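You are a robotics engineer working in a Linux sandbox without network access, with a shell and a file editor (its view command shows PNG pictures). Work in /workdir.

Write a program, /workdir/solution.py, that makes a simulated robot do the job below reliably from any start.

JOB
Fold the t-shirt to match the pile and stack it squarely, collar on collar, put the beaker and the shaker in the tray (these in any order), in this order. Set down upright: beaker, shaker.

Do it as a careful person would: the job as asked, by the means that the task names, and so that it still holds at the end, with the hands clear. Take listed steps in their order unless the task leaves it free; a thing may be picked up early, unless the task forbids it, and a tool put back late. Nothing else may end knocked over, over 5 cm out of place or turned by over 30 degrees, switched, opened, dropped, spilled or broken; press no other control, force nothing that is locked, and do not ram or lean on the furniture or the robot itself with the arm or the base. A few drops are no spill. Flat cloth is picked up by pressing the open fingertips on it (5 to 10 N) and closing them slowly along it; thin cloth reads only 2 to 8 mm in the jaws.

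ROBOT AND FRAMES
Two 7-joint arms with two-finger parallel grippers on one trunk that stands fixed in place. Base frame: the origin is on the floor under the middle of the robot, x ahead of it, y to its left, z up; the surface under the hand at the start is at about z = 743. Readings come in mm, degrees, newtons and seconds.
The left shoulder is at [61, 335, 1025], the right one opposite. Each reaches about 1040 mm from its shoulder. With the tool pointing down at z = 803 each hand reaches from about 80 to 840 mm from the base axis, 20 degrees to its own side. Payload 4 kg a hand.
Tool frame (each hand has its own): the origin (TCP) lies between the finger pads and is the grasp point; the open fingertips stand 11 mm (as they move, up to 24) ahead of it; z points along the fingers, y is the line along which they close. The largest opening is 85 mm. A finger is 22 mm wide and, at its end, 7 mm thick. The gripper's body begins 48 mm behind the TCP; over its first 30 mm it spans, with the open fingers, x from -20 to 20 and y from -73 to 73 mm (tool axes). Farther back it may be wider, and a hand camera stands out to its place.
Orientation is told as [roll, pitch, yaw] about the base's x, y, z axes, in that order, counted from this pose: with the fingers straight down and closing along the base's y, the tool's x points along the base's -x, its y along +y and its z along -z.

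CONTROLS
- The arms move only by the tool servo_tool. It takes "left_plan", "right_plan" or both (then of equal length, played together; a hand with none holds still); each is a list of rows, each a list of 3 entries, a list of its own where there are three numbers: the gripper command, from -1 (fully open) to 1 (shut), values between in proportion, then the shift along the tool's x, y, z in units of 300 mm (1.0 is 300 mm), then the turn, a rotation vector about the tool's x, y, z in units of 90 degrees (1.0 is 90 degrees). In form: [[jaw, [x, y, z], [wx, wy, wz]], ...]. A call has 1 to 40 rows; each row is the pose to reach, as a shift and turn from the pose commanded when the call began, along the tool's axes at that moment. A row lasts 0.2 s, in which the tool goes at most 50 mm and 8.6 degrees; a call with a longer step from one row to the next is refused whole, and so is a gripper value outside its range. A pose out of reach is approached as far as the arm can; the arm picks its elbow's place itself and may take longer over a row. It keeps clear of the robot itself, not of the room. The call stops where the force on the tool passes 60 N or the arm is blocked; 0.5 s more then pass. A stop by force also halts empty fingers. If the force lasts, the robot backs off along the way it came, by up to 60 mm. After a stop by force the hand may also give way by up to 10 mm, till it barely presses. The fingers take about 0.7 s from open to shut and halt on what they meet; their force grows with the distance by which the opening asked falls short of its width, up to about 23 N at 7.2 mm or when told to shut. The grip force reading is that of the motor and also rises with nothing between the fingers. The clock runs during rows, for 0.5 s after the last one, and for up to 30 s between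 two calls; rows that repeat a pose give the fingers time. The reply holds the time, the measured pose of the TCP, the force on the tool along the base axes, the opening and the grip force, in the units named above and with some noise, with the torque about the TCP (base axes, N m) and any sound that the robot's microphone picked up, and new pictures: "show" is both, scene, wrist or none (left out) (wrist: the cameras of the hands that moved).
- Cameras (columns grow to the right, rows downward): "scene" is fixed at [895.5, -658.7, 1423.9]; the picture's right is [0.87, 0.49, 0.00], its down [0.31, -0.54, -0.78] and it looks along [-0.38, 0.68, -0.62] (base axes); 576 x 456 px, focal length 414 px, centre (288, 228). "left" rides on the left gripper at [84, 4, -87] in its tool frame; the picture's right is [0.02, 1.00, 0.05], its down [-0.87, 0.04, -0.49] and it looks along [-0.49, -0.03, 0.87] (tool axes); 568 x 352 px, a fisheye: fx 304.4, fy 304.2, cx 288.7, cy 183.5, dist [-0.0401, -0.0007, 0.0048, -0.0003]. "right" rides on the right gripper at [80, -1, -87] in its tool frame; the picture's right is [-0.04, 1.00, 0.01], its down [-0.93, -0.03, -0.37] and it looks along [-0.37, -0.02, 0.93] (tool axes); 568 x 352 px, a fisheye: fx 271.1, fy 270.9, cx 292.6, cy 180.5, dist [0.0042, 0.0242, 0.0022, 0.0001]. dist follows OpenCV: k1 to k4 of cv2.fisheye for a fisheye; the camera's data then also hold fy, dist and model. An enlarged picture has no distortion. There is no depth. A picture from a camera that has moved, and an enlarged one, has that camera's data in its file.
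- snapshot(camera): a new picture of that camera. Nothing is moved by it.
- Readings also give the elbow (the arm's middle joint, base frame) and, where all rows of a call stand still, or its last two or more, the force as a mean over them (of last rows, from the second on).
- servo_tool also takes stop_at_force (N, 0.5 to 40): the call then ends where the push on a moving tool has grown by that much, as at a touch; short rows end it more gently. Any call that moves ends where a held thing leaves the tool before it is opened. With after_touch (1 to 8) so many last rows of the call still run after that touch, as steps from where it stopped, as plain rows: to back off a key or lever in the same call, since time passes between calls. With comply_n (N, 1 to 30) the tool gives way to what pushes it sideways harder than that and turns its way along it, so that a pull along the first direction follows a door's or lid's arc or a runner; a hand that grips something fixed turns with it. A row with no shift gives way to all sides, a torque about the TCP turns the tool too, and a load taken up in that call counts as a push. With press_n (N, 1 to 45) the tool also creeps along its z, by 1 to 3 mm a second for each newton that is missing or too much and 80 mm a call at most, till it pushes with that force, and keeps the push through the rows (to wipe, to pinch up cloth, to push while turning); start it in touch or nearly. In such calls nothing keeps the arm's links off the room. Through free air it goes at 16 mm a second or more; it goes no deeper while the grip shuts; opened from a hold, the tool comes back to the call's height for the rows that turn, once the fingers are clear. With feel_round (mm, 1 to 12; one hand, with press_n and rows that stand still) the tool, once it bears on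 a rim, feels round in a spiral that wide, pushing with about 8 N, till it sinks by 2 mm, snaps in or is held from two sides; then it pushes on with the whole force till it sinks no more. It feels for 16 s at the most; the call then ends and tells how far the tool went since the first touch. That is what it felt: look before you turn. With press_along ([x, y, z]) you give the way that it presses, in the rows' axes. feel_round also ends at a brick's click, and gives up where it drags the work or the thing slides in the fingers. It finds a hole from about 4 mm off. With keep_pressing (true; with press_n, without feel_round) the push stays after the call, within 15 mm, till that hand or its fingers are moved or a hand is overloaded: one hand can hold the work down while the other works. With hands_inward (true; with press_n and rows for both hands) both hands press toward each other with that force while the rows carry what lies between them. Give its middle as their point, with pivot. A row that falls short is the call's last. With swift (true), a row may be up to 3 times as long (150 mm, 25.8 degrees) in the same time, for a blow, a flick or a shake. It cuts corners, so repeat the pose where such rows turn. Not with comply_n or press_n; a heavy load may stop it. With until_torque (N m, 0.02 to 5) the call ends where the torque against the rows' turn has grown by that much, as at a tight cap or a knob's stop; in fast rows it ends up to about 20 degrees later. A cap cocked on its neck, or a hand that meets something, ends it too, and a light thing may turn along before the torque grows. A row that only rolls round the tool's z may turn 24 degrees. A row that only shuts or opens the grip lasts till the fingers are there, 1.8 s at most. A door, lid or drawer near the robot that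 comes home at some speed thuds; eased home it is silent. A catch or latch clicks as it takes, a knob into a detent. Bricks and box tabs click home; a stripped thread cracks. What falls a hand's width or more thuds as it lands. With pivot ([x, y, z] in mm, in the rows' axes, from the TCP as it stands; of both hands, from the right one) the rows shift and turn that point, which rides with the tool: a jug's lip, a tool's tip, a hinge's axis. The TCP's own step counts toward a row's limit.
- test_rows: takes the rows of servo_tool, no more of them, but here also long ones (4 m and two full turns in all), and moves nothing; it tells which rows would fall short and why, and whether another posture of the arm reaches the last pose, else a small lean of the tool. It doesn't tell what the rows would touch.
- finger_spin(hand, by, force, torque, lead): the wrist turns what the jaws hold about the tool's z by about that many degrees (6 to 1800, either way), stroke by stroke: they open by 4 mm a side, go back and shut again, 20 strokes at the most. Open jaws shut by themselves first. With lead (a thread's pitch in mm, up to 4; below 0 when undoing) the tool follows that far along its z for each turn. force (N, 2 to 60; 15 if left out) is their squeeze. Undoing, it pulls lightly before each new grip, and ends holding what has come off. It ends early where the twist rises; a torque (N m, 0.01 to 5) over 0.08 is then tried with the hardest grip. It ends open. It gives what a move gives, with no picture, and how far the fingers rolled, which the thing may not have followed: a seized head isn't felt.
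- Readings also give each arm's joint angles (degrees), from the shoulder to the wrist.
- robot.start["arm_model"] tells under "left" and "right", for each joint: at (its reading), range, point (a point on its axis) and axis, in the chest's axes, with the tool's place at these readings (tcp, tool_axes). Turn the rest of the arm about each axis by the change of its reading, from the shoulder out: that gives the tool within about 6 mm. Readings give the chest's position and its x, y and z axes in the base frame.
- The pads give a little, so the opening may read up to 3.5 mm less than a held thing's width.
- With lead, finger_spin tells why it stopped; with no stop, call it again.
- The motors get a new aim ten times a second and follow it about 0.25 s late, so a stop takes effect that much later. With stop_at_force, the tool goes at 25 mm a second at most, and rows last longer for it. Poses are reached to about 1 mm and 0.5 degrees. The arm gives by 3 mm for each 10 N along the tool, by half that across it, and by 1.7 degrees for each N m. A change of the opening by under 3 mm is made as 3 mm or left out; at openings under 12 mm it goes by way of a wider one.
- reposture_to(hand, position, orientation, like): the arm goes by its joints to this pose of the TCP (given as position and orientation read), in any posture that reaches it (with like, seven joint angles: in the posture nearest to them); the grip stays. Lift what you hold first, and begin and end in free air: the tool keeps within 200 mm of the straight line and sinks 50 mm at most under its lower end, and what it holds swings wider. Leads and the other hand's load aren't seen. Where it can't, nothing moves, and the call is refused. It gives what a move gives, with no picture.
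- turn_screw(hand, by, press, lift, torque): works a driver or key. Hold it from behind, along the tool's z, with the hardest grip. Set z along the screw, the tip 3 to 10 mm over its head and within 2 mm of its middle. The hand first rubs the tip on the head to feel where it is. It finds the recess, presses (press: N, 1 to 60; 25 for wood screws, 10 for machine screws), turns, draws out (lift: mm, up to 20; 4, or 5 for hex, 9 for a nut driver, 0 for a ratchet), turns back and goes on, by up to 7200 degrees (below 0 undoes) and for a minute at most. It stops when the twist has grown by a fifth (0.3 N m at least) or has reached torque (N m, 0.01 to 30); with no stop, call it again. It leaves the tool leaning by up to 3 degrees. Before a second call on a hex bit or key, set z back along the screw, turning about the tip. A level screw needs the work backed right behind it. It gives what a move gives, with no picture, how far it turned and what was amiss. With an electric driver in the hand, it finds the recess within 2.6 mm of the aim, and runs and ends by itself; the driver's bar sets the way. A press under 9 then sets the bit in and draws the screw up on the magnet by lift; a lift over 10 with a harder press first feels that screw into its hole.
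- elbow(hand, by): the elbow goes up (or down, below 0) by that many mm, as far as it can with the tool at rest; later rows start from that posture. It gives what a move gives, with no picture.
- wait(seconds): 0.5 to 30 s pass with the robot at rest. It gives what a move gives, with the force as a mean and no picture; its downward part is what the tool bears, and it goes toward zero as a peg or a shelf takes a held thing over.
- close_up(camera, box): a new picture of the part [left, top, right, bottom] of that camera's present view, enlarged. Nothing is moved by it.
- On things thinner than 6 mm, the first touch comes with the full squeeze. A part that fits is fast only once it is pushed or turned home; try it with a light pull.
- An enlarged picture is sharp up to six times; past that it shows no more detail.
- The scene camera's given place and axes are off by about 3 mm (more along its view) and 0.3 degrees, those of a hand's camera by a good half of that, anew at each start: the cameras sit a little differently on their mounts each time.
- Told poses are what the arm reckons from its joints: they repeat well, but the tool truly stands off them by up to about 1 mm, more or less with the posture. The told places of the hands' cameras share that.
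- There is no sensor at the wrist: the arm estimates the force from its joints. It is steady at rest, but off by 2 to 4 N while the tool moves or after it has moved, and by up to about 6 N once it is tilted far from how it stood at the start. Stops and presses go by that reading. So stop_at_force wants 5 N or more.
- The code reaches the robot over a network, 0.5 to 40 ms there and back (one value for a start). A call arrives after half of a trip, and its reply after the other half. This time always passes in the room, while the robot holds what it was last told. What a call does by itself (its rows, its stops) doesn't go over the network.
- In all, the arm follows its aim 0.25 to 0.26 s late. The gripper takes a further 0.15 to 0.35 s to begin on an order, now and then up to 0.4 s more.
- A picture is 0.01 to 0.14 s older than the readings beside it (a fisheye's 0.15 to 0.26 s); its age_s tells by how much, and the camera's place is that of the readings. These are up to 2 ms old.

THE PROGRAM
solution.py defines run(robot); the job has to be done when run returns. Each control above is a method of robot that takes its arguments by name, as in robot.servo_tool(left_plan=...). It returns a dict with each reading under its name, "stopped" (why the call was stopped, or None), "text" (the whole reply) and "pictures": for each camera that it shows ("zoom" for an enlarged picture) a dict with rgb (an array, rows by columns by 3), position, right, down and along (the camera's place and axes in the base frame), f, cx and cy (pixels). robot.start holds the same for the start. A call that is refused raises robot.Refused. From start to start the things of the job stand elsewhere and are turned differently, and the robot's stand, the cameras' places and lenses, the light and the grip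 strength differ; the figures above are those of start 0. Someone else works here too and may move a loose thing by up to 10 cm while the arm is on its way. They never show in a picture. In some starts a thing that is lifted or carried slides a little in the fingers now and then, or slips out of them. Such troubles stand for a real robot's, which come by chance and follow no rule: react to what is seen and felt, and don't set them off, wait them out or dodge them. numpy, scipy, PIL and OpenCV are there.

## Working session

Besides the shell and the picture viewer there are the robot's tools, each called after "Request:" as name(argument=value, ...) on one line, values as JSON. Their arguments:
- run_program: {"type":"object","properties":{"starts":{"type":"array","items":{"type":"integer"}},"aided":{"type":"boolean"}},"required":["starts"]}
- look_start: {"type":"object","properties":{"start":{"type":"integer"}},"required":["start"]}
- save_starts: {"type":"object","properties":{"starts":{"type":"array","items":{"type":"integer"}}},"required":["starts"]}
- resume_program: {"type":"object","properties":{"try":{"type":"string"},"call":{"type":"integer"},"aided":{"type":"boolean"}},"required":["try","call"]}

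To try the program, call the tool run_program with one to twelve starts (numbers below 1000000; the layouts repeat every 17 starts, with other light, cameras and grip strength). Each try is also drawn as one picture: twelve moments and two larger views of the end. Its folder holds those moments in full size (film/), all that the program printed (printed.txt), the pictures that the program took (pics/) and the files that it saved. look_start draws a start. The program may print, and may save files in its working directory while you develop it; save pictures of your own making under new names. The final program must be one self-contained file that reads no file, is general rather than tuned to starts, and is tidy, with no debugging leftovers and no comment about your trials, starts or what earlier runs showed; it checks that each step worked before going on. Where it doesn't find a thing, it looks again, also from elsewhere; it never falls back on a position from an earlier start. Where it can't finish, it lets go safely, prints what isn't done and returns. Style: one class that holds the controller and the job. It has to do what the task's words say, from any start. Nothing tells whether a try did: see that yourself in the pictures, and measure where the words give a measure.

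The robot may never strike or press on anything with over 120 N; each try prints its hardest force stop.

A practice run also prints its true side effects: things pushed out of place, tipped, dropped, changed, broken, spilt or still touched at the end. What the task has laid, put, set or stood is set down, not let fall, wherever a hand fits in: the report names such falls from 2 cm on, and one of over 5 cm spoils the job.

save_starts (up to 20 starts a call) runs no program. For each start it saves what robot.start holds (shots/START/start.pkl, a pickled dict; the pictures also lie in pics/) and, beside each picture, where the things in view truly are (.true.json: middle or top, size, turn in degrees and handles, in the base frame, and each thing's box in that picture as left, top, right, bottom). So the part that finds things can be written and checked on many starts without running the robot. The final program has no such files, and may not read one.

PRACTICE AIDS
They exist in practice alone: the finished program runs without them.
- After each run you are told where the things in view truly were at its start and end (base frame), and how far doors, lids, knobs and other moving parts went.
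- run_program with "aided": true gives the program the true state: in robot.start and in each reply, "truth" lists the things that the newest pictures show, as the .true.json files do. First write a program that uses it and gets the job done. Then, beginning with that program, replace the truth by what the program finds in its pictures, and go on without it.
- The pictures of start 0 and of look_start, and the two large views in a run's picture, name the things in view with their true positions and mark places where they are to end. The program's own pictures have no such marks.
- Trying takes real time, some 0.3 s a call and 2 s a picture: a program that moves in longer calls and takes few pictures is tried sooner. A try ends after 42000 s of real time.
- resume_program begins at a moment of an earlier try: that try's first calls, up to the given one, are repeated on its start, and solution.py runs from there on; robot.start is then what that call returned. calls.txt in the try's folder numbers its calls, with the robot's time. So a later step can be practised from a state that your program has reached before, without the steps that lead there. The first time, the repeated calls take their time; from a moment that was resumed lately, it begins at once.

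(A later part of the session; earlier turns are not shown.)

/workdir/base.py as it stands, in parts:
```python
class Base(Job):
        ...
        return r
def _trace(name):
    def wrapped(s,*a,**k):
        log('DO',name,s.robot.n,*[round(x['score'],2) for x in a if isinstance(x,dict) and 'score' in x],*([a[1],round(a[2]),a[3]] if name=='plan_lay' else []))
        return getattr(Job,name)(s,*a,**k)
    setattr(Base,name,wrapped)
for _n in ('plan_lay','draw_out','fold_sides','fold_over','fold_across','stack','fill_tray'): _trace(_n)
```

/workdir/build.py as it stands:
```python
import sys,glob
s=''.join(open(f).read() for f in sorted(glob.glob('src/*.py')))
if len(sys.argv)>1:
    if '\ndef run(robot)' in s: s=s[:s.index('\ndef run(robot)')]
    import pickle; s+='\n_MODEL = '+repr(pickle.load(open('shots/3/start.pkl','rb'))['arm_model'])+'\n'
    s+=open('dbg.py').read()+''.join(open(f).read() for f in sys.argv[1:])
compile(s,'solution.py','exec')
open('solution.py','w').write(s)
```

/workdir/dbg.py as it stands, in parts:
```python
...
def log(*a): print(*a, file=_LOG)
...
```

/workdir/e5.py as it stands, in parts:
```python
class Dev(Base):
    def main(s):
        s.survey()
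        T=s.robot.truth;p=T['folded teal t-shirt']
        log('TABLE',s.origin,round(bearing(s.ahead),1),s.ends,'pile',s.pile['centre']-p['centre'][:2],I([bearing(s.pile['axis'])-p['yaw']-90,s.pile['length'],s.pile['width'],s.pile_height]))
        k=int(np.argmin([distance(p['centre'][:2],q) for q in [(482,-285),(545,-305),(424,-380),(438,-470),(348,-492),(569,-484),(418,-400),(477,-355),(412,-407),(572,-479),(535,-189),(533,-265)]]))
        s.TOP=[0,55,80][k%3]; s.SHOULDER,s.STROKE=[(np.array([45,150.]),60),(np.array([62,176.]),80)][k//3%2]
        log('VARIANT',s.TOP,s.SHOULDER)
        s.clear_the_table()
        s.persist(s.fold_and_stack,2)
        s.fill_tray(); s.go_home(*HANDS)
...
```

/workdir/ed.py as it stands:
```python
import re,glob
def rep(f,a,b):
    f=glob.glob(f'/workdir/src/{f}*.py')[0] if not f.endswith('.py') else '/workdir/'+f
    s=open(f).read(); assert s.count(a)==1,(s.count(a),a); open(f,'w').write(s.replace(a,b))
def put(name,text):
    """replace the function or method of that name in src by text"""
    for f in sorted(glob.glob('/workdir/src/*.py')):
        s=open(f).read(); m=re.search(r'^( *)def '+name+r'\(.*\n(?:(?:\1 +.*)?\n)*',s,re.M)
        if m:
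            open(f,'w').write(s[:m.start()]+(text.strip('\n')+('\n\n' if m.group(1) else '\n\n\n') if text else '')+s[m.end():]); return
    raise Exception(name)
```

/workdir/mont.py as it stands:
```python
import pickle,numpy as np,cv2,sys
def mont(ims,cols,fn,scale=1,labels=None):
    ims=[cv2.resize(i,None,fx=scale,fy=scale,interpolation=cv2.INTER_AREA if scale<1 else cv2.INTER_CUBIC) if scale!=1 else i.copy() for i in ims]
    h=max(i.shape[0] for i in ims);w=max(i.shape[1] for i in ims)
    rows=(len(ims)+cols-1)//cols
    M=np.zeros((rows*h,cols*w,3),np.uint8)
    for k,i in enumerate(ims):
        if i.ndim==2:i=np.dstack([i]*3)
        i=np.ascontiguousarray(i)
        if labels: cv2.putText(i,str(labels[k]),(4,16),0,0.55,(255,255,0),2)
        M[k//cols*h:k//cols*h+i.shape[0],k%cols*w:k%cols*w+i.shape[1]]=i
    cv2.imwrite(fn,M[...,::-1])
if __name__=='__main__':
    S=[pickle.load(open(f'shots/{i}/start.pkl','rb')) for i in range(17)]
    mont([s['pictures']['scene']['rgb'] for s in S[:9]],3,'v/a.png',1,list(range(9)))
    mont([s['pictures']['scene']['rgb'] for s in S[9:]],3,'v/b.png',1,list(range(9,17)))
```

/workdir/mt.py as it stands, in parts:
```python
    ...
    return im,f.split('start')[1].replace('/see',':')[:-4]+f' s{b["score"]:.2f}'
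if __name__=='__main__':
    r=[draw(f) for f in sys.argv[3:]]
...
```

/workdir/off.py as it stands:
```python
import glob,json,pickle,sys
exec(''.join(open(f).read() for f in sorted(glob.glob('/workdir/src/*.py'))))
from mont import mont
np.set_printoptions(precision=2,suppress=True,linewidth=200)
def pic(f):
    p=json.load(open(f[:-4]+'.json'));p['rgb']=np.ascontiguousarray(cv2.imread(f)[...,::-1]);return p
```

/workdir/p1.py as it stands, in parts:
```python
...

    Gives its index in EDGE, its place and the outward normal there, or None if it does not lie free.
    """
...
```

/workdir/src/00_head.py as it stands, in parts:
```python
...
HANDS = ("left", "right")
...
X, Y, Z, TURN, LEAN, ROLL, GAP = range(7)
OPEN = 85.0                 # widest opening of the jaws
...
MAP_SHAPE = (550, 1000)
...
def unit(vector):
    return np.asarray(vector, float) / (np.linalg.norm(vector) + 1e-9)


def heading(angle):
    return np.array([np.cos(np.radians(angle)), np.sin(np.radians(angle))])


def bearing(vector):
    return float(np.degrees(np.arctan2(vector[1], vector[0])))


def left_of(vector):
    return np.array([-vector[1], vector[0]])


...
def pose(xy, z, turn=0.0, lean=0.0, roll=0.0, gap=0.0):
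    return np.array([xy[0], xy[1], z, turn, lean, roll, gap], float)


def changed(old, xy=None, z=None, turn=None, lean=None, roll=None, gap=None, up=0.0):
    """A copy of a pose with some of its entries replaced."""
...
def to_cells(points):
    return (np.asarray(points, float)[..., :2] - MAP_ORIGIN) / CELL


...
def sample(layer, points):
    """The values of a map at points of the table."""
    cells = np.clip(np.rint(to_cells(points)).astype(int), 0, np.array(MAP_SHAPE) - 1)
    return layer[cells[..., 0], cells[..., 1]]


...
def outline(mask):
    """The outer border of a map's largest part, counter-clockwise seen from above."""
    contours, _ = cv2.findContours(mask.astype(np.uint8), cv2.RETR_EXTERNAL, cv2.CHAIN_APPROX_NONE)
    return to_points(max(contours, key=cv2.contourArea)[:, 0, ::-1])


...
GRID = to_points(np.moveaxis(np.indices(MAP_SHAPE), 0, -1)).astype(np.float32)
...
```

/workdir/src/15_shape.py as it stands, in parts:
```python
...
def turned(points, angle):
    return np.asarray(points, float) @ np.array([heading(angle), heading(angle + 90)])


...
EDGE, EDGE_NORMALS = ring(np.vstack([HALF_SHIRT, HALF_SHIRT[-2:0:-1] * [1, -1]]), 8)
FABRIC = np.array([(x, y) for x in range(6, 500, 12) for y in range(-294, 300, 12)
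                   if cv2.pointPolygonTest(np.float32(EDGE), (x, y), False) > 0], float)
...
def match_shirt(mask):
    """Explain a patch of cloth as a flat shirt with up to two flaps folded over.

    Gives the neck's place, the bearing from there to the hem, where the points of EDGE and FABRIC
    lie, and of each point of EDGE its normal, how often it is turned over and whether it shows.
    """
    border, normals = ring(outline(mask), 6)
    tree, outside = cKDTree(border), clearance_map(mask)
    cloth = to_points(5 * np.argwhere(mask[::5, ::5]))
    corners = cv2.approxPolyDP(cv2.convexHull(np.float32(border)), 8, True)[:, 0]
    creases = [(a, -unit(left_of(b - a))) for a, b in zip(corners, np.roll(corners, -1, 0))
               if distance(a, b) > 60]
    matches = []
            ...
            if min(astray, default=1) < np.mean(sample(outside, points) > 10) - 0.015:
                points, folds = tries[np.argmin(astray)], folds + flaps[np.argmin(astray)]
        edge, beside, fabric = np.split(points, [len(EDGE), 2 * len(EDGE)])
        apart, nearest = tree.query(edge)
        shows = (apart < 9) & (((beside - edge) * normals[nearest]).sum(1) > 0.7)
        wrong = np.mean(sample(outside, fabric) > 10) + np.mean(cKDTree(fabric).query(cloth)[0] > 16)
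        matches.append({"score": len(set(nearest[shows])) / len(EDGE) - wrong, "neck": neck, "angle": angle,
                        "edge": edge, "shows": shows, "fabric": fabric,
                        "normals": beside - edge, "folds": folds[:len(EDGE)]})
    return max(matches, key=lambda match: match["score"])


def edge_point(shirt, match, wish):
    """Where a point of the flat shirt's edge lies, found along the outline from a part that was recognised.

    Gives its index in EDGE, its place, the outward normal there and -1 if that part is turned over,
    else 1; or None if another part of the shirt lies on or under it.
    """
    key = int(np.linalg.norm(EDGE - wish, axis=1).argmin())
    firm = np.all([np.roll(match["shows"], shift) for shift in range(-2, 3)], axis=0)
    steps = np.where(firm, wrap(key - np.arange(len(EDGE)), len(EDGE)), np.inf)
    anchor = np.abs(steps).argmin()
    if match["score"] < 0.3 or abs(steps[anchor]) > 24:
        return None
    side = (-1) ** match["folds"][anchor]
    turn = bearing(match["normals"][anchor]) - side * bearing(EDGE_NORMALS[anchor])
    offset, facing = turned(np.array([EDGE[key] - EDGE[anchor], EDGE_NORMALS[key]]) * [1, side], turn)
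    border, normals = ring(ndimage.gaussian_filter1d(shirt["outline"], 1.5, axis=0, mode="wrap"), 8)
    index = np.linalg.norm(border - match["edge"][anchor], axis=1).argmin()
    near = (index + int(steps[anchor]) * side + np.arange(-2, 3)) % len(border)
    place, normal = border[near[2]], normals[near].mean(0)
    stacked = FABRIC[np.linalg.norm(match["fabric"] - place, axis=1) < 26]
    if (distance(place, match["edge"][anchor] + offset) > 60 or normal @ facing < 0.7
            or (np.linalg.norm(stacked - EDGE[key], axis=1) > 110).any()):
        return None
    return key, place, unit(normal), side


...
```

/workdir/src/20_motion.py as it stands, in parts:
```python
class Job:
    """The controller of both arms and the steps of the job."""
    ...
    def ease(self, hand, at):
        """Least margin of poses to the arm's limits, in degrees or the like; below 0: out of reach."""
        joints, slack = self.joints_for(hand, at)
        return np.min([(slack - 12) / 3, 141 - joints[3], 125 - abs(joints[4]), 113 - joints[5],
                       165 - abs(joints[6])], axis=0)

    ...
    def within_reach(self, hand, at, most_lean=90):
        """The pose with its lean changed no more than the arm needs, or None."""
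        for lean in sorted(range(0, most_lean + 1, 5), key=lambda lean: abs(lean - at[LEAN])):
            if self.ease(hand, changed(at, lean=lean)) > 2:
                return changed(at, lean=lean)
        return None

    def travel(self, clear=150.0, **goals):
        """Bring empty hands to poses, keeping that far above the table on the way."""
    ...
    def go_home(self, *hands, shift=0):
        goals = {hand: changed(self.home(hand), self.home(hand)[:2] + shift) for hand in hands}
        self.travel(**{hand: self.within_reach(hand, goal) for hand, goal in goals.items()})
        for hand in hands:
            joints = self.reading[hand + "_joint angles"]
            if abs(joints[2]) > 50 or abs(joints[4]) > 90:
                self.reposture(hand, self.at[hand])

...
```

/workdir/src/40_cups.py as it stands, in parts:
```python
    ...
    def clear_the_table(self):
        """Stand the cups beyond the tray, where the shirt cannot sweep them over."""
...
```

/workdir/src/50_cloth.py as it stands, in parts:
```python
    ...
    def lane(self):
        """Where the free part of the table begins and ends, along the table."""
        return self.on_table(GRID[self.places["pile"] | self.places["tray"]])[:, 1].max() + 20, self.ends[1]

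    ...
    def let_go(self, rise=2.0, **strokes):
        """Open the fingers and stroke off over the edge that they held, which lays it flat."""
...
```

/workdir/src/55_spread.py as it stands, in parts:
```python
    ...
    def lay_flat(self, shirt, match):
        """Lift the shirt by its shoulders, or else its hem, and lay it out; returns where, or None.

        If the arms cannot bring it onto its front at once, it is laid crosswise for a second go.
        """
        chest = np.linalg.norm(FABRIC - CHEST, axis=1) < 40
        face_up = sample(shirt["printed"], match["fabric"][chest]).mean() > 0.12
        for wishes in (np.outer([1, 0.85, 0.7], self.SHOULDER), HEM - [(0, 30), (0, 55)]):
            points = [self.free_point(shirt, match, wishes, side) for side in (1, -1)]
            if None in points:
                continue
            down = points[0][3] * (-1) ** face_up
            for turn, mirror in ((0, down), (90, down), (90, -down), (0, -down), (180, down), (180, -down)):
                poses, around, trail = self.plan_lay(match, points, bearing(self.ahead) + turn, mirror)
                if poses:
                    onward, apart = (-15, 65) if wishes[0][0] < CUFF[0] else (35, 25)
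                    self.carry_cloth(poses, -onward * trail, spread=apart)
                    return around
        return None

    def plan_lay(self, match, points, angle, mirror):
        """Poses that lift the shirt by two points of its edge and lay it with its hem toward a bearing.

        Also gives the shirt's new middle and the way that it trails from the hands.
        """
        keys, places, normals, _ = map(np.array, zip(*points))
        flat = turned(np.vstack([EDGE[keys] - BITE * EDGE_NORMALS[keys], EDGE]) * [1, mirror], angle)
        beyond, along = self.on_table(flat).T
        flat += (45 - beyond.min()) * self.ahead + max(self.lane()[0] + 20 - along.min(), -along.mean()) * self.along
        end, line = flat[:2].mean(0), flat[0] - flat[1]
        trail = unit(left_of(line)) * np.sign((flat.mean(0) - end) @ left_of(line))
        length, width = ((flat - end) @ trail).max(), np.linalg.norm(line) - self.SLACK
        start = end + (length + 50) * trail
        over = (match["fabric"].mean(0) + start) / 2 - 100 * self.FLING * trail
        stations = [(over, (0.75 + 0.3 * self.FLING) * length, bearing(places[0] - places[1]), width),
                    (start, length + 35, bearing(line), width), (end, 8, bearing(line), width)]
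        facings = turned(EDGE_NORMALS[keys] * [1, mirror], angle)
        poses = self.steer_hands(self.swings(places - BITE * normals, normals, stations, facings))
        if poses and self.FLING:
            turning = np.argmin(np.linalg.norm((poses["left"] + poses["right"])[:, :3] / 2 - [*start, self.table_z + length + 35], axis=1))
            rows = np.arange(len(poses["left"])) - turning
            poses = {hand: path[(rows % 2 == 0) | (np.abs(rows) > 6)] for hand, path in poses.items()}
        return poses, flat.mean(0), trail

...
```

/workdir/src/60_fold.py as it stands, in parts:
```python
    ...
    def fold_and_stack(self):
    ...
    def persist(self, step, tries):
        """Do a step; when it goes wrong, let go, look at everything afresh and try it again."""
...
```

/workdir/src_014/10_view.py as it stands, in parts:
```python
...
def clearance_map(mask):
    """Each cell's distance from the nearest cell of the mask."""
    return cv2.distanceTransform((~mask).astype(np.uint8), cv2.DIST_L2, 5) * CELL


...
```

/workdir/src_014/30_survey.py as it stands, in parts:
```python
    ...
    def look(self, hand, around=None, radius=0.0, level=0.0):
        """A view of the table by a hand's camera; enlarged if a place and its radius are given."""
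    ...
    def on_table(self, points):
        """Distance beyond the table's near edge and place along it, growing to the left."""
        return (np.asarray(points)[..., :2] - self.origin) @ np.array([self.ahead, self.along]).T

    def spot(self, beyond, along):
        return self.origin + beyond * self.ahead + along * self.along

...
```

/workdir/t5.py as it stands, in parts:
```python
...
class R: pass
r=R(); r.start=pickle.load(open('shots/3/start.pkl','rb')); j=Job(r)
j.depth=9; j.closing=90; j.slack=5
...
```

View /workdir/v/a.png

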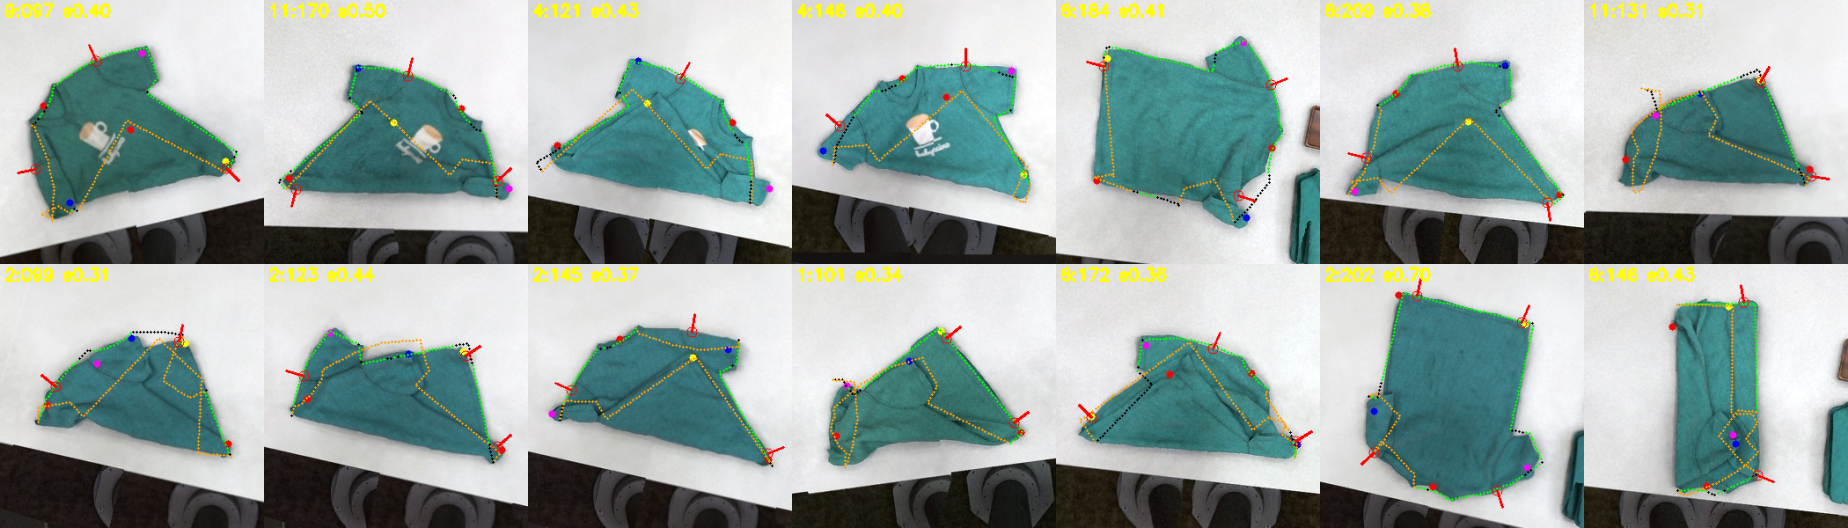

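```bash
cd /workdir && python - <<'E'
from ed import *
rep('15','"folds": folds[:len(EDGE)]})','"folds": folds[len(EDGE):]})')
rep('15','''    Gives the neck's place, the bearing from there to the hem, where the points of EDGE and FABRIC
    lie, and of each point of EDGE its normal, how often it is turned over and whether it shows.''','''    Gives the neck's place, the bearing from there to the hem, where the points of EDGE and FABRIC
    lie and how often they are turned over, and of each point of EDGE its normal and whether it shows.''')
rep('15','''    Gives its index in EDGE, its place, the outward normal there and -1 if that part is turned over,
    else 1; or None if another part of the shirt lies on or under it.''','''    Gives its index in EDGE, its place and the outward normal there, or None if it does not lie free.''')
rep('15','return key, place, unit(normal), side','return key, place, unit(normal)')
rep('55','keys, places, normals, _ =','keys, places, normals =')
rep('55','''            down = points[0][3] * (-1) ** face_up
''','')
rep('55','''.mean() > 0.12
''','''.mean() > 0.12
        down = (-1) ** (round(match["folds"][len(EDGE):][chest].mean()) + face_up)
''')
E
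cat > t6.py <<'E'
# dry run of the cloth steps in all layouts against a fake robot that is always where it is told
from off import *
import time
class R:
    Refused=Exception
r=R(); r.start=pickle.load(open('shots/3/start.pkl','rb'))
def poly(P): return cv2.fillPoly(np.zeros(MAP_SHAPE,np.uint8),[np.rint(to_cells(P)[:,::-1]).astype(np.int32)],1)>0
def I(v): return str(np.rint(np.asarray(v, float)).astype(int).tolist()).replace(' ', '')
class J(Job):
    SHOULDER=SHOULDER; SLACK=5; FLING=1; WIPE=0.06; STAIR=15; DEEP=17
    def play(s,rows,**o):
        for h,p in rows.items():
            q=np.vstack([s.at[h],p]); assert np.linalg.norm(np.diff(q[:,:3],axis=0),axis=1).max()<(150 if o.get('swift') else 50)
            e=s.ease(h,np.array(p)).min()
            if e<-3: print(' ease',h,round(e,1),sys._getframe(2).f_code.co_name,end='')
            s.at[h]=p[-1].copy()
    def reposture(s,h,g): s.at[h]=changed(g,gap=s.at[h][GAP])
    def gap(s,h): return 3
    def report(s,t): print('TROUBLE',t,end='')
    def follow(s,P):
        print(' |',sys._getframe(2).f_code.co_name[-5:],*[h[0]+I(P[h][0,3:5])+I(P[h][-1,3:5]) for h in sorted(P)],end=''); Job.follow(s,P)
    def see_shirt(s,*a,**k):
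        m=seq.pop(0); s.places['shirt']=m
        return dict(mask=m,outline=outline(m),printed=m&False)
    def find_pile(s): pass
    def see_folded(s,*a): pass
def layout(n):
    T={}
    for f in glob.glob(f'shots/{n}/pics/*.true.json'):
        for t in json.load(open(f))['things']: T[t['name']]=t
    p=T['folded teal t-shirt']; j=J(r); j.ahead=heading(p['yaw']+90); j.along=left_of(j.ahead); c=np.array(p['centre'][:2])
    j.origin=np.array([(c@j.ahead-135)/j.ahead[0],0]); j.ends=[-700,580]; j.table=j.on_table(GRID)[...,0]>0
    m=(np.abs(turned(GRID-c,-bearing(j.ahead)))<[114,95]).all(-1); j.places=dict(pile=m,tray=m,shirt=m); j.pile=dict(centre=c,axis=j.ahead,length=230,width=189,mask=m); j.pile_height=39
    return j
if __name__=='__main__':
  for n in map(int,sys.argv[1:]):
    j=layout(n); a=bearing(j.ahead); neck=j.spot(45,max(j.lane()[0]+263,0)); print(n,end='')
    put=lambda P:poly(neck+turned(P,a))
    seq=[poly(j.spot(290,-180)+turned(EDGE,a+90)),put(EDGE),put(np.clip(EDGE,[0,-300],[500,95])),put(np.clip(EDGE,[0,-95],[500,95])),put(np.clip(EDGE,[0,-95],[224,95]))]
    t=time.time()
    try: j.fold_and_stack()
    except Trouble as e: print(e,end='')
    print(f' {time.time()-t:.0f}s')
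E
python t6.py $(seq 0 16) | sed -E 's/ \| _over[^|]*//g; s/\| _over[^|]*//g'
```

```text
0 | _flat l[-20,8][-110,0] r[46,15][-44,0]| cross l[-77,22][-97,8] r[73,38][113,30] | stack l[-87,8][-87,8] r[-87,0][-87,0] 2s
1 | _flat l[-16,0][-106,0] r[48,30][-42,0]| cross l[-64,30][-104,22] r[66,45][136,0] | stack l[-84,8][-84,22] r[-84,0][-84,0] 2s
2 | _flat l[-25,0][-115,0] r[30,8][-60,0]| cross l[-62,38][-142,0] r[68,22][88,15] | stack l[-112,8][-82,22] r[-102,0][-102,0] 2s
3 | _flat l[-25,8][-115,0] r[40,8][-50,0]| cross l[-72,22][-122,0] r[78,22][98,22] | stack l[-102,8][-72,30] r[-92,0][-92,0] 2s
4 | _flat l[-27,0][-117,0] r[27,0][-63,0]| cross l[-75,45][-135,0] r[75,8][55,0] | stack l[-105,8][-95,38] r[-105,0][-105,0] 2s
5 | _flat l[-16,0][-106,0] r[40,38][-50,0]| cross l[-43,45][-143,0] r[47,45][127,15] | stack l[-113,8][-63,52] r[-93,0][-93,0] 2s
6 | _flat l[-21,0][-111,0] r[34,8][-56,0]| cross l[-68,30][-138,0] r[72,22][92,15] | stack l[-98,8][-88,22] r[-98,0][-98,0] 2s
7 | _flat l[-23,8][-113,0] r[42,8][-48,0]| cross l[99,0][99,0] r[79,22][129,0] | stack l[-81,8][-81,15] r[-81,0][-81,0] 2s
8 | _flat l[-19,0][-109,0] r[46,0][-44,0]| cross l[94,0][94,0] r[94,8][94,8] | stack l[-86,8][-86,22] r[-86,0][-86,0] 2s
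9 | _flat l[-12,8][-102,0] r[52,22][-38,0]| cross l[-70,22][-90,22] r[70,45][140,0] | stack l[-80,8][-70,45] r[-80,0][-80,0] 2s
10 | _flat l[-19,0][-109,0] r[46,30][-44,0]| cross l[-66,38][-106,22] r[64,45][134,0] | stack l[-86,8][-76,38] r[-86,0][-86,0] 2s
11 | _flat l[-15,0][-105,0] r[40,22][-50,0]| cross l[-53,38][-133,0] r[47,45][127,22] | stack l[-93,8][-93,22] r[-83,0][-103,0] 2s
12 | _flat l[-12,0][-102,0] r[64,30][-26,0]| cross l[81,8][121,0] r[61,45][141,0] | stack l[101,0][101,0] r[101,8][101,15] 2s
13 | _flat l[-24,0][-114,0] r[40,0][-50,0]| cross l[89,0][89,0] r[89,15][89,15] | stack l[-91,8][-91,8] r[-91,0][-91,0] 2s
14 | _flat l[-6,0][-96,0] r[68,30][-22,0]| cross l[106,0][106,0] r[76,30][136,0] | stack l[-74,8][-74,22] r[-74,0][-74,0] 2sTraceback (most recent call last):
  File "/workdir/t6.py", line 37, in <module>
    j=layout(n); a=bearing(j.ahead); neck=j.spot(45,max(j.lane()[0]+263,0)); print(n,end='')
  File "/workdir/t6.py", line 31, in layout
    p=T['folded teal t-shirt']; j=J(r); j.ahead=heading(p['yaw']+90); j.along=left_of(j.ahead); c=np.array(p['centre'][:2])
      ~^^^^^^^^^^^^^^^^^^^^^^^
KeyError: 'folded teal t-shirt'
```

```bash
cd /workdir && cat > e6.py <<'E'
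class Dev(Base):
    SHOULDER=SHOULDER; SLACK=5; STAIR=15; FLING=0
    def main(s):
        s.survey()
        T=s.robot.truth;p=T['folded teal t-shirt']
        s.rng=np.random.default_rng(int(abs(p['centre'][0]*1000+p['centre'][1])))
        s.WIPE=[0.04,0.1][s.rng.integers(2)]; s.DEEP=[17,22][s.rng.integers(2)]; s.FLING=int(s.rng.integers(2))
        log('VARIANT',s.WIPE,s.DEEP)
        try: s.clear_the_table()
        except Trouble as t: s.report(t)
        s.persist(s.fold_and_stack,2)
        s.judge()
        s.persist(s.fill_tray,3); s.go_home(*HANDS)
    def lies_ready(s,shirt,b,slack):
        neck,angle=b['neck'],b['angle'];m=shirt['mask']
        missing = sample(clearance_map(m), neck + turned(EDGE, angle))
        extra = cKDTree(np.vstack([EDGE, FABRIC])).query(turned(outline(m) - neck, -angle))[0]
        if m.sum()*4>115000: log('NOTE',f'F{s.FLING}',I([missing[np.abs(EDGE[:, 1]) < SHOULDER[1]].max(),missing.max(),extra.max()]))
        s.FLING=1-s.FLING
        r=Base.lies_ready(s,shirt,b,slack+10*(_time.time()-_T0>2600))
        if not r and _time.time()-_T0>3600: raise Exception('time')
        return r
E
python - <<'E'
from ed import *
rep('base.py','''def _trace(name):''','''    def let_go(s,*a,**k):
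        if _sys._getframe(1).f_code.co_name=='carry_cloth':
            for h in k: s.robot.snapshot(camera=h)
        return Job.let_go(s,*a,**k)
    def judge(s):
        c,a=s.pile['centre'],bearing(s.pile['axis'])
        try:
            s.travel(right=s.within_reach('right',pose(c+turned((-40,190),a),s.table_z+110,a-80,75,gap=OPEN)))
            s.look('right',c,170)
        except Exception as e: log('no side view',e)
        t,p=s.robot.truth.get('teal t-shirt'),s.robot.truth.get('folded teal t-shirt')
        if t: log('RESULT',I(turned(np.array(t['corners']+[t['neck']])[:,:2]-s.true_pile['centre'][:2],-s.true_pile['yaw']-90)),'top',t['top_z']-s.true_pile['foot_top_z'][1])
    def survey(s):
        Job.survey(s); s.true_pile=s.robot.truth.get('folded teal t-shirt')
    def stack(s,f):
        log('DO stack',s.robot.n,I([f['length'],f['width'],100*f['fill']]),round(bearing(f['axis'])-bearing(s.ahead),1)); return Job.stack(s,f)
def _trace(name):''')
rep('base.py',"'fold_across','stack',","'fold_across',")
rep('base.py',"[a[1],round(a[2]),a[3]]","['S' if EDGE[a[1][0][0]][0]<200 else 'H',round(a[2]-bearing(s.ahead)),a[3]]")
E
python build.py base.py e6.py
```

```text
(no output)
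```

Request:
run_program(starts=[0,1,2,3,4,5,6,7,9,10,13,14], aided=true)

```text
start 0: the program ran to its end; ended at 681 s after 392 calls; force stops 0; side effects: none; picture: runs/015_start0/film.png
truly, at the start (base frame, mm): teal t-shirt middle [475.0, 452.0, 776.0], its own corners (two of the hem, then the upper outer ends) [[474.0, 404.0, 744.0], [449.0, 466.0, 744.0], [413.0, 526.0, 744.0], [535.0, 402.0, 744.0]], the middle of its top edge [453.0, 483.0, 795.0], 18% lying open; beaker middle [627.0, 324.0, 773.0], turned -146.0 degrees; tray top [701.0, -247.0, 748.0], turned -99.0 degrees; shaker middle [686.0, 497.0, 779.0], turned -111.0 degrees; folded teal t-shirt middle [482.0, -285.0, 774.0], turned -84.0 degrees; folded teal t-shirt middle [494.0, -278.0, 753.0], turned -87.0 degrees
truly, at the end (base frame, mm): teal t-shirt middle [575.0, 157.0, 747.0], its own corners (two of the hem, then the upper outer ends) [[820.0, 266.0, 745.0], [770.0, -40.0, 755.0], [449.0, 11.0, 744.0], [510.0, 399.0, 745.0]], the middle of its top edge [393.0, 201.0, 745.0], 92% lying open; beaker middle [835.0, -347.0, 773.0], turned -167.0 degrees; tray top [701.0, -247.0, 748.0], turned -99.0 degrees; shaker middle [816.0, -197.0, 779.0], turned -167.0 degrees
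e shirt's sides did not fold straight")
<run_path>.Trouble: the shirt's sides did not fold straight

start 1: the program ran to its end; ended at 518 s after 242 calls; force stops 0; side effects: none; picture: runs/015_start1/film.png
truly, at the start (base frame, mm): teal t-shirt middle [473.0, 432.0, 777.0], its own corners (two of the hem, then the upper outer ends) [[442.0, 395.0, 745.0], [461.0, 459.0, 745.0], [468.0, 529.0, 745.0], [489.0, 356.0, 744.0]], the middle of its top edge [474.0, 470.0, 795.0], 18% lying open; beaker middle [609.0, 349.0, 771.0], turned 33.0 degrees; tray top [759.0, -273.0, 748.0], turned -65.0 degrees; shaker middle [740.0, 248.0, 782.0], turned 101.0 degrees; folded teal t-shirt middle [545.0, -305.0, 774.0], turned -81.0 degrees; folded teal t-shirt middle [554.0, -299.0, 753.0], turned -84.0 degrees
truly, at the end (base frame, mm): teal t-shirt middle [607.0, 79.0, 748.0], its own corners (two of the hem, then the upper outer ends) [[794.0, 269.0, 746.0], [843.0, 0.0, 745.0], [562.0, -97.0, 744.0], [475.0, 273.0, 753.0]], the middle of its top edge [417.0, 37.0, 745.0], 91% lying open; beaker middle [896.0, -223.0, 771.0], turned 29.0 degrees; tray top [759.0, -273.0, 748.0], turned -65.0 degrees; shaker middle [886.0, -403.0, 782.0], turned 56.0 degrees
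e Exception('time')
                                        ^^^^^^^^^^^^^^^^^^^^^^^
Exception: time

start 2: the program ran to its end; ended at 487 s after 232 calls; force stops 0; side effects: none; picture: runs/015_start2/film.png
truly, at the start (base frame, mm): teal t-shirt middle [582.0, 338.0, 764.0], its own corners (two of the hem, then the upper outer ends) [[553.0, 299.0, 732.0], [569.0, 363.0, 732.0], [574.0, 433.0, 732.0], [602.0, 262.0, 732.0]], the middle of its top edge [582.0, 376.0, 783.0], 19% lying open; beaker middle [707.0, 174.0, 760.0], turned 42.0 degrees; tray top [606.0, -423.0, 736.0], turned -102.0 degrees; shaker middle [795.0, 263.0, 771.0], turned 44.0 degrees; folded teal t-shirt middle [424.0, -380.0, 762.0], turned -99.0 degrees; folded teal t-shirt middle [437.0, -377.0, 741.0], turned -102.0 degrees
truly, at the end (base frame, mm): teal t-shirt middle [538.0, 59.0, 738.0], its own corners (two of the hem, then the upper outer ends) [[662.0, 66.0, 751.0], [519.0, 305.0, 749.0], [699.0, 138.0, 732.0], [434.0, -176.0, 740.0]], the middle of its top edge [600.0, -81.0, 733.0], 57% lying open; beaker middle [716.0, -562.0, 760.0], turned -45.0 degrees; tray top [606.0, -423.0, 736.0], turned -102.0 degrees; shaker middle [747.0, -438.0, 771.0], turned -4.0 degrees
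e Exception('time')
                                        ^^^^^^^^^^^^^^^^^^^^^^^
Exception: time

start 3: the program ran to its end; ended at 582 s after 309 calls; force stops 0; side effects: none; picture: runs/015_start3/film.png
truly, at the start (base frame, mm): teal t-shirt middle [455.0, 174.0, 777.0], its own corners (two of the hem, then the upper outer ends) [[425.0, 136.0, 745.0], [442.0, 200.0, 745.0], [449.0, 270.0, 745.0], [473.0, 98.0, 744.0]], the middle of its top edge [456.0, 212.0, 795.0], 18% lying open; beaker middle [641.0, 331.0, 772.0], turned 57.0 degrees; tray top [661.0, -432.0, 748.0], turned -72.0 degrees; shaker middle [621.0, 55.0, 780.0], turned -51.0 degrees; folded teal t-shirt middle [438.0, -470.0, 774.0], turned -89.0 degrees; folded teal t-shirt middle [448.0, -465.0, 753.0], turned -92.0 degrees
truly, at the end (base frame, mm): teal t-shirt middle [400.0, -424.0, 779.0], its own corners (two of the hem, then the upper outer ends) [[563.0, -414.0, 789.0], [545.0, -512.0, 811.0], [322.0, -366.0, 783.0], [373.0, -330.0, 759.0]], the middle of its top edge [298.0, -308.0, 742.0], 39% lying open; beaker middle [647.0, -397.0, 777.0], turned 1.0 degrees; tray top [661.0, -432.0, 748.0], turned -72.0 degrees; shaker middle [809.0, -557.0, 780.0], turned -94.0 degrees; tray middle [661.0, -432.0, 751.0], turned -72.0 degrees; folded teal t-shirt middle [438.0, -470.0, 774.0], turned -89.0 degrees; folded teal t-shirt middle [448.0, -465.0, 753.0], turned -92.0 degrees
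se Trouble("a hand does not get to its place")
<run_path>.Trouble: a hand does not get to its place

start 4: the program ran to its end; ended at 451 s after 251 calls; force stops 0; side effects: none; picture: runs/015_start4/film.png
truly, at the start (base frame, mm): teal t-shirt middle [533.0, 222.0, 774.0], its own corners (two of the hem, then the upper outer ends) [[512.0, 178.0, 742.0], [514.0, 245.0, 742.0], [505.0, 314.0, 742.0], [567.0, 152.0, 742.0]], the middle of its top edge [525.0, 259.0, 793.0], 18% lying open; beaker middle [756.0, 92.0, 769.0], turned 60.0 degrees; tray top [545.0, -509.0, 745.0], turned -112.0 degrees; shaker middle [669.0, -2.0, 778.0], turned -35.0 degrees; folded teal t-shirt middle [348.0, -492.0, 772.0], turned -103.0 degrees; folded teal t-shirt middle [358.0, -492.0, 751.0], turned -105.0 degrees; tray middle [545.0, -509.0, 748.0], turned -112.0 degrees
truly, at the end (base frame, mm): teal t-shirt middle [329.0, -422.0, 777.0], its own corners (two of the hem, then the upper outer ends) [[469.0, -492.0, 795.0], [463.0, -546.0, 799.0], [302.0, -372.0, 766.0], [254.0, -360.0, 769.0]], the middle of its top edge [248.0, -289.0, 743.0], 38% lying open; beaker middle [738.0, -528.0, 769.0], turned 21.0 degrees; tray top [545.0, -509.0, 745.0], turned -112.0 degrees; shaker middle [656.0, -637.0, 778.0], turned -90.0 degrees; tray middle [545.0, -509.0, 748.0], turned -112.0 degrees; folded teal t-shirt middle [348.0, -492.0, 772.0], turned -103.0 degrees; folded teal t-shirt middle [358.0, -492.0, 751.0], turned -105.0 degrees
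se Trouble("a hand does not get to its place")
<run_path>.Trouble: a hand does not get to its place

start 5: the program ran to its end; ended at 614 s after 292 calls; force stops 0; side effects: none; picture: runs/015_start5/film.png
truly, at the start (base frame, mm): teal t-shirt middle [579.0, 180.0, 778.0], its own corners (two of the hem, then the upper outer ends) [[563.0, 134.0, 746.0], [558.0, 201.0, 746.0], [541.0, 269.0, 746.0], [621.0, 114.0, 745.0]], the middle of its top edge [567.0, 216.0, 796.0], 18% lying open; beaker middle [752.0, 394.0, 770.0], turned 89.0 degrees; tray top [766.0, -434.0, 749.0], turned -96.0 degrees; shaker middle [701.0, 236.0, 780.0], turned 171.0 degrees; folded teal t-shirt middle [569.0, -484.0, 775.0], turned -90.0 degrees; folded teal t-shirt middle [579.0, -481.0, 754.0], turned -93.0 degrees; tray middle [766.0, -434.0, 752.0], turned -96.0 degrees
truly, at the end (base frame, mm): teal t-shirt middle [605.0, -486.0, 798.0], its own corners (two of the hem, then the upper outer ends) [[707.0, -443.0, 785.0], [705.0, -540.0, 793.0], [627.0, -458.0, 792.0], [586.0, -466.0, 791.0]], the middle of its top edge [680.0, -490.0, 792.0], 26% lying open; beaker middle [770.0, -397.0, 775.0], turned 21.0 degrees; tray top [766.0, -434.0, 749.0], turned -96.0 degrees; shaker middle [763.0, -473.0, 785.0], turned 63.0 degrees

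start 6: the program ran to its end; ended at 550 s after 294 calls; force stops 0; side effects: none; picture: runs/015_start6/film.png
truly, at the start (base frame, mm): teal t-shirt middle [556.0, 302.0, 772.0], its own corners (two of the hem, then the upper outer ends) [[521.0, 268.0, 740.0], [547.0, 329.0, 740.0], [564.0, 398.0, 740.0], [563.0, 224.0, 740.0]], the middle of its top edge [562.0, 339.0, 791.0], 18% lying open; beaker middle [715.0, 256.0, 766.0], turned -9.0 degrees; tray top [617.0, -420.0, 744.0], turned -102.0 degrees; shaker middle [659.0, 397.0, 776.0], turned 170.0 degrees; folded teal t-shirt middle [418.0, -400.0, 770.0], turned -95.0 degrees; folded teal t-shirt middle [428.0, -397.0, 749.0], turned -98.0 degrees
truly, at the end (base frame, mm): teal t-shirt middle [395.0, -352.0, 785.0], its own corners (two of the hem, then the upper outer ends) [[518.0, -377.0, 814.0], [444.0, -443.0, 811.0], [374.0, -296.0, 774.0], [311.0, -295.0, 782.0]], the middle of its top edge [344.0, -233.0, 741.0], 36% lying open; beaker middle [737.0, -539.0, 766.0], turned -47.0 degrees; tray top [617.0, -420.0, 744.0], turned -102.0 degrees; shaker middle [765.0, -413.0, 776.0], turned 126.0 degrees; tray middle [617.0, -420.0, 747.0], turned -102.0 degrees; folded teal t-shirt middle [418.0, -400.0, 770.0], turned -95.0 degrees; folded teal t-shirt middle [428.0, -397.0, 749.0], turned -98.0 degrees
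se Trouble("a hand does not get to its place")
<run_path>.Trouble: a hand does not get to its place

start 7: the program ran to its end; ended at 693 s after 396 calls; force stops 0; side effects: shop cup was dropped, not set down; picture: runs/015_start7/film.png
truly, at the start (base frame, mm): teal t-shirt middle [377.0, 420.0, 778.0], its own corners (two of the hem, then the upper outer ends) [[368.0, 372.0, 746.0], [354.0, 437.0, 746.0], [329.0, 503.0, 746.0], [428.0, 360.0, 746.0]], the middle of its top edge [361.0, 454.0, 797.0], 19% lying open; beaker middle [536.0, 270.0, 775.0], turned 18.0 degrees; tray top [665.0, -284.0, 750.0], turned -75.0 degrees; shaker middle [641.0, 426.0, 781.0], turned 69.0 degrees; folded teal t-shirt middle [477.0, -355.0, 776.0], turned -78.0 degrees; folded teal t-shirt middle [488.0, -346.0, 755.0], turned -81.0 degrees
truly, at the end (base frame, mm): teal t-shirt middle [440.0, -312.0, 789.0], its own corners (two of the hem, then the upper outer ends) [[575.0, -295.0, 807.0], [562.0, -412.0, 826.0], [395.0, -275.0, 815.0], [409.0, -274.0, 795.0]], the middle of its top edge [346.0, -210.0, 747.0], 38% lying open; tray top [665.0, -284.0, 750.0], turned -75.0 degrees; shaker middle [641.0, 426.0, 781.0], turned 69.0 degrees
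    raise Trouble("not found: " + ", ".join(sorted(missing)))
<run_path>.Trouble: not found: beaker

start 9: the program ran to its end; ended at 519 s after 267 calls; force stops 0; side effects: none; picture: runs/015_start9/film.png
truly, at the start (base frame, mm): teal t-shirt middle [448.0, 167.0, 764.0], its own corners (two of the hem, then the upper outer ends) [[442.0, 119.0, 733.0], [424.0, 183.0, 732.0], [394.0, 247.0, 733.0], [502.0, 111.0, 732.0]], the middle of its top edge [429.0, 200.0, 783.0], 18% lying open; beaker middle [526.0, 297.0, 757.0], turned 75.0 degrees; tray top [774.0, -459.0, 736.0], turned -75.0 degrees; shaker middle [607.0, 30.0, 768.0], turned 117.0 degrees; folded teal t-shirt middle [572.0, -479.0, 762.0], turned -78.0 degrees; folded teal t-shirt middle [582.0, -474.0, 741.0], turned -80.0 degrees
truly, at the end (base frame, mm): teal t-shirt middle [638.0, 55.0, 735.0], its own corners (two of the hem, then the upper outer ends) [[444.0, 204.0, 744.0], [695.0, 314.0, 733.0], [843.0, 57.0, 732.0], [445.0, -121.0, 739.0]], the middle of its top edge [703.0, -122.0, 733.0], 90% lying open; beaker middle [903.0, -370.0, 757.0], turned 19.0 degrees; tray top [774.0, -459.0, 736.0], turned -75.0 degrees; shaker middle [839.0, -622.0, 768.0], turned 63.0 degrees
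e Exception('time')
                                        ^^^^^^^^^^^^^^^^^^^^^^^
Exception: time

start 10: the program ran to its end; ended at 981 s after 588 calls; force stops 0; side effects: none; picture: runs/015_start10/film.png
truly, at the start (base frame, mm): teal t-shirt middle [489.0, 294.0, 769.0], its own corners (two of the hem, then the upper outer ends) [[472.0, 248.0, 737.0], [469.0, 314.0, 737.0], [454.0, 383.0, 738.0], [529.0, 227.0, 737.0]], the middle of its top edge [478.0, 330.0, 788.0], 18% lying open; beaker middle [685.0, 161.0, 762.0], turned 124.0 degrees; tray top [736.0, -396.0, 741.0], turned -92.0 degrees; shaker middle [556.0, 420.0, 775.0], turned -83.0 degrees; folded teal t-shirt middle [545.0, -409.0, 767.0], turned -83.0 degrees; folded teal t-shirt middle [556.0, -402.0, 746.0], turned -86.0 degrees; tray middle [736.0, -396.0, 744.0], turned -92.0 degrees
truly, at the end (base frame, mm): teal t-shirt middle [510.0, -355.0, 776.0], its own corners (two of the hem, then the upper outer ends) [[610.0, -370.0, 790.0], [644.0, -472.0, 808.0], [418.0, -342.0, 788.0], [506.0, -282.0, 747.0]], the middle of its top edge [417.0, -247.0, 738.0], 39% lying open; beaker middle [736.0, -432.0, 767.0], turned 70.0 degrees; tray top [737.0, -395.0, 741.0], turned -92.0 degrees; shaker middle [951.0, -48.0, 761.0], turned 112.0 degrees; tray middle [737.0, -395.0, 744.0], turned -92.0 degrees
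ise Trouble(f"the {name} could not be gripped")
<run_path>.Trouble: the shaker could not be gripped

start 13: the program ran to its end; ended at 529 s after 253 calls; force stops 0; side effects: none; picture: runs/015_start13/film.png
truly, at the start (base frame, mm): teal t-shirt middle [424.0, 287.0, 777.0], its own corners (two of the hem, then the upper outer ends) [[399.0, 245.0, 745.0], [408.0, 311.0, 745.0], [406.0, 381.0, 746.0], [451.0, 213.0, 745.0]], the middle of its top edge [420.0, 324.0, 796.0], 19% lying open; beaker middle [611.0, 234.0, 772.0], turned 33.0 degrees; tray top [606.0, -349.0, 749.0], turned -94.0 degrees; shaker middle [674.0, 361.0, 780.0], turned -138.0 degrees; folded teal t-shirt middle [390.0, -325.0, 775.0], turned -89.0 degrees; folded teal t-shirt middle [403.0, -319.0, 754.0], turned -91.0 degrees; tray middle [606.0, -349.0, 751.0], turned -94.0 degrees
truly, at the end (base frame, mm): teal t-shirt middle [401.0, -326.0, 799.0], its own corners (two of the hem, then the upper outer ends) [[514.0, -283.0, 791.0], [526.0, -352.0, 781.0], [390.0, -270.0, 806.0], [378.0, -370.0, 799.0]], the middle of its top edge [469.0, -314.0, 793.0], 25% lying open; beaker middle [603.0, -386.0, 777.0], turned -15.0 degrees; tray top [606.0, -349.0, 749.0], turned -94.0 degrees; shaker middle [610.0, -316.0, 784.0], turned -65.0 degrees

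start 14: the program ran to its end; ended at 492 s after 246 calls; force stops 0; side effects: none; picture: runs/015_start14/film.png
truly, at the start (base frame, mm): teal t-shirt middle [412.0, 173.0, 782.0], its own corners (two of the hem, then the upper outer ends) [[406.0, 125.0, 750.0], [388.0, 189.0, 750.0], [356.0, 252.0, 750.0], [467.0, 118.0, 750.0]], the middle of its top edge [393.0, 206.0, 801.0], 19% lying open; beaker middle [445.0, 434.0, 775.0], turned 93.0 degrees; tray top [776.0, -359.0, 754.0], turned -62.0 degrees; shaker middle [626.0, 306.0, 788.0], turned -155.0 degrees; folded teal t-shirt middle [539.0, -346.0, 780.0], turned -72.0 degrees; folded teal t-shirt middle [549.0, -336.0, 759.0], turned -74.0 degrees; tray middle [776.0, -359.0, 756.0], turned -62.0 degrees
truly, at the end (base frame, mm): teal t-shirt middle [554.0, -1.0, 757.0], its own corners (two of the hem, then the upper outer ends) [[396.0, 217.0, 750.0], [551.0, 162.0, 764.0], [649.0, -188.0, 757.0], [409.0, -116.0, 759.0]], the middle of its top edge [665.0, -117.0, 750.0], 54% lying open; beaker middle [888.0, -262.0, 775.0], turned 36.0 degrees; tray top [776.0, -359.0, 754.0], turned -62.0 degrees; shaker middle [869.0, -507.0, 788.0], turned 142.0 degrees
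e Exception('time')
                                        ^^^^^^^^^^^^^^^^^^^^^^^
Exception: time
```

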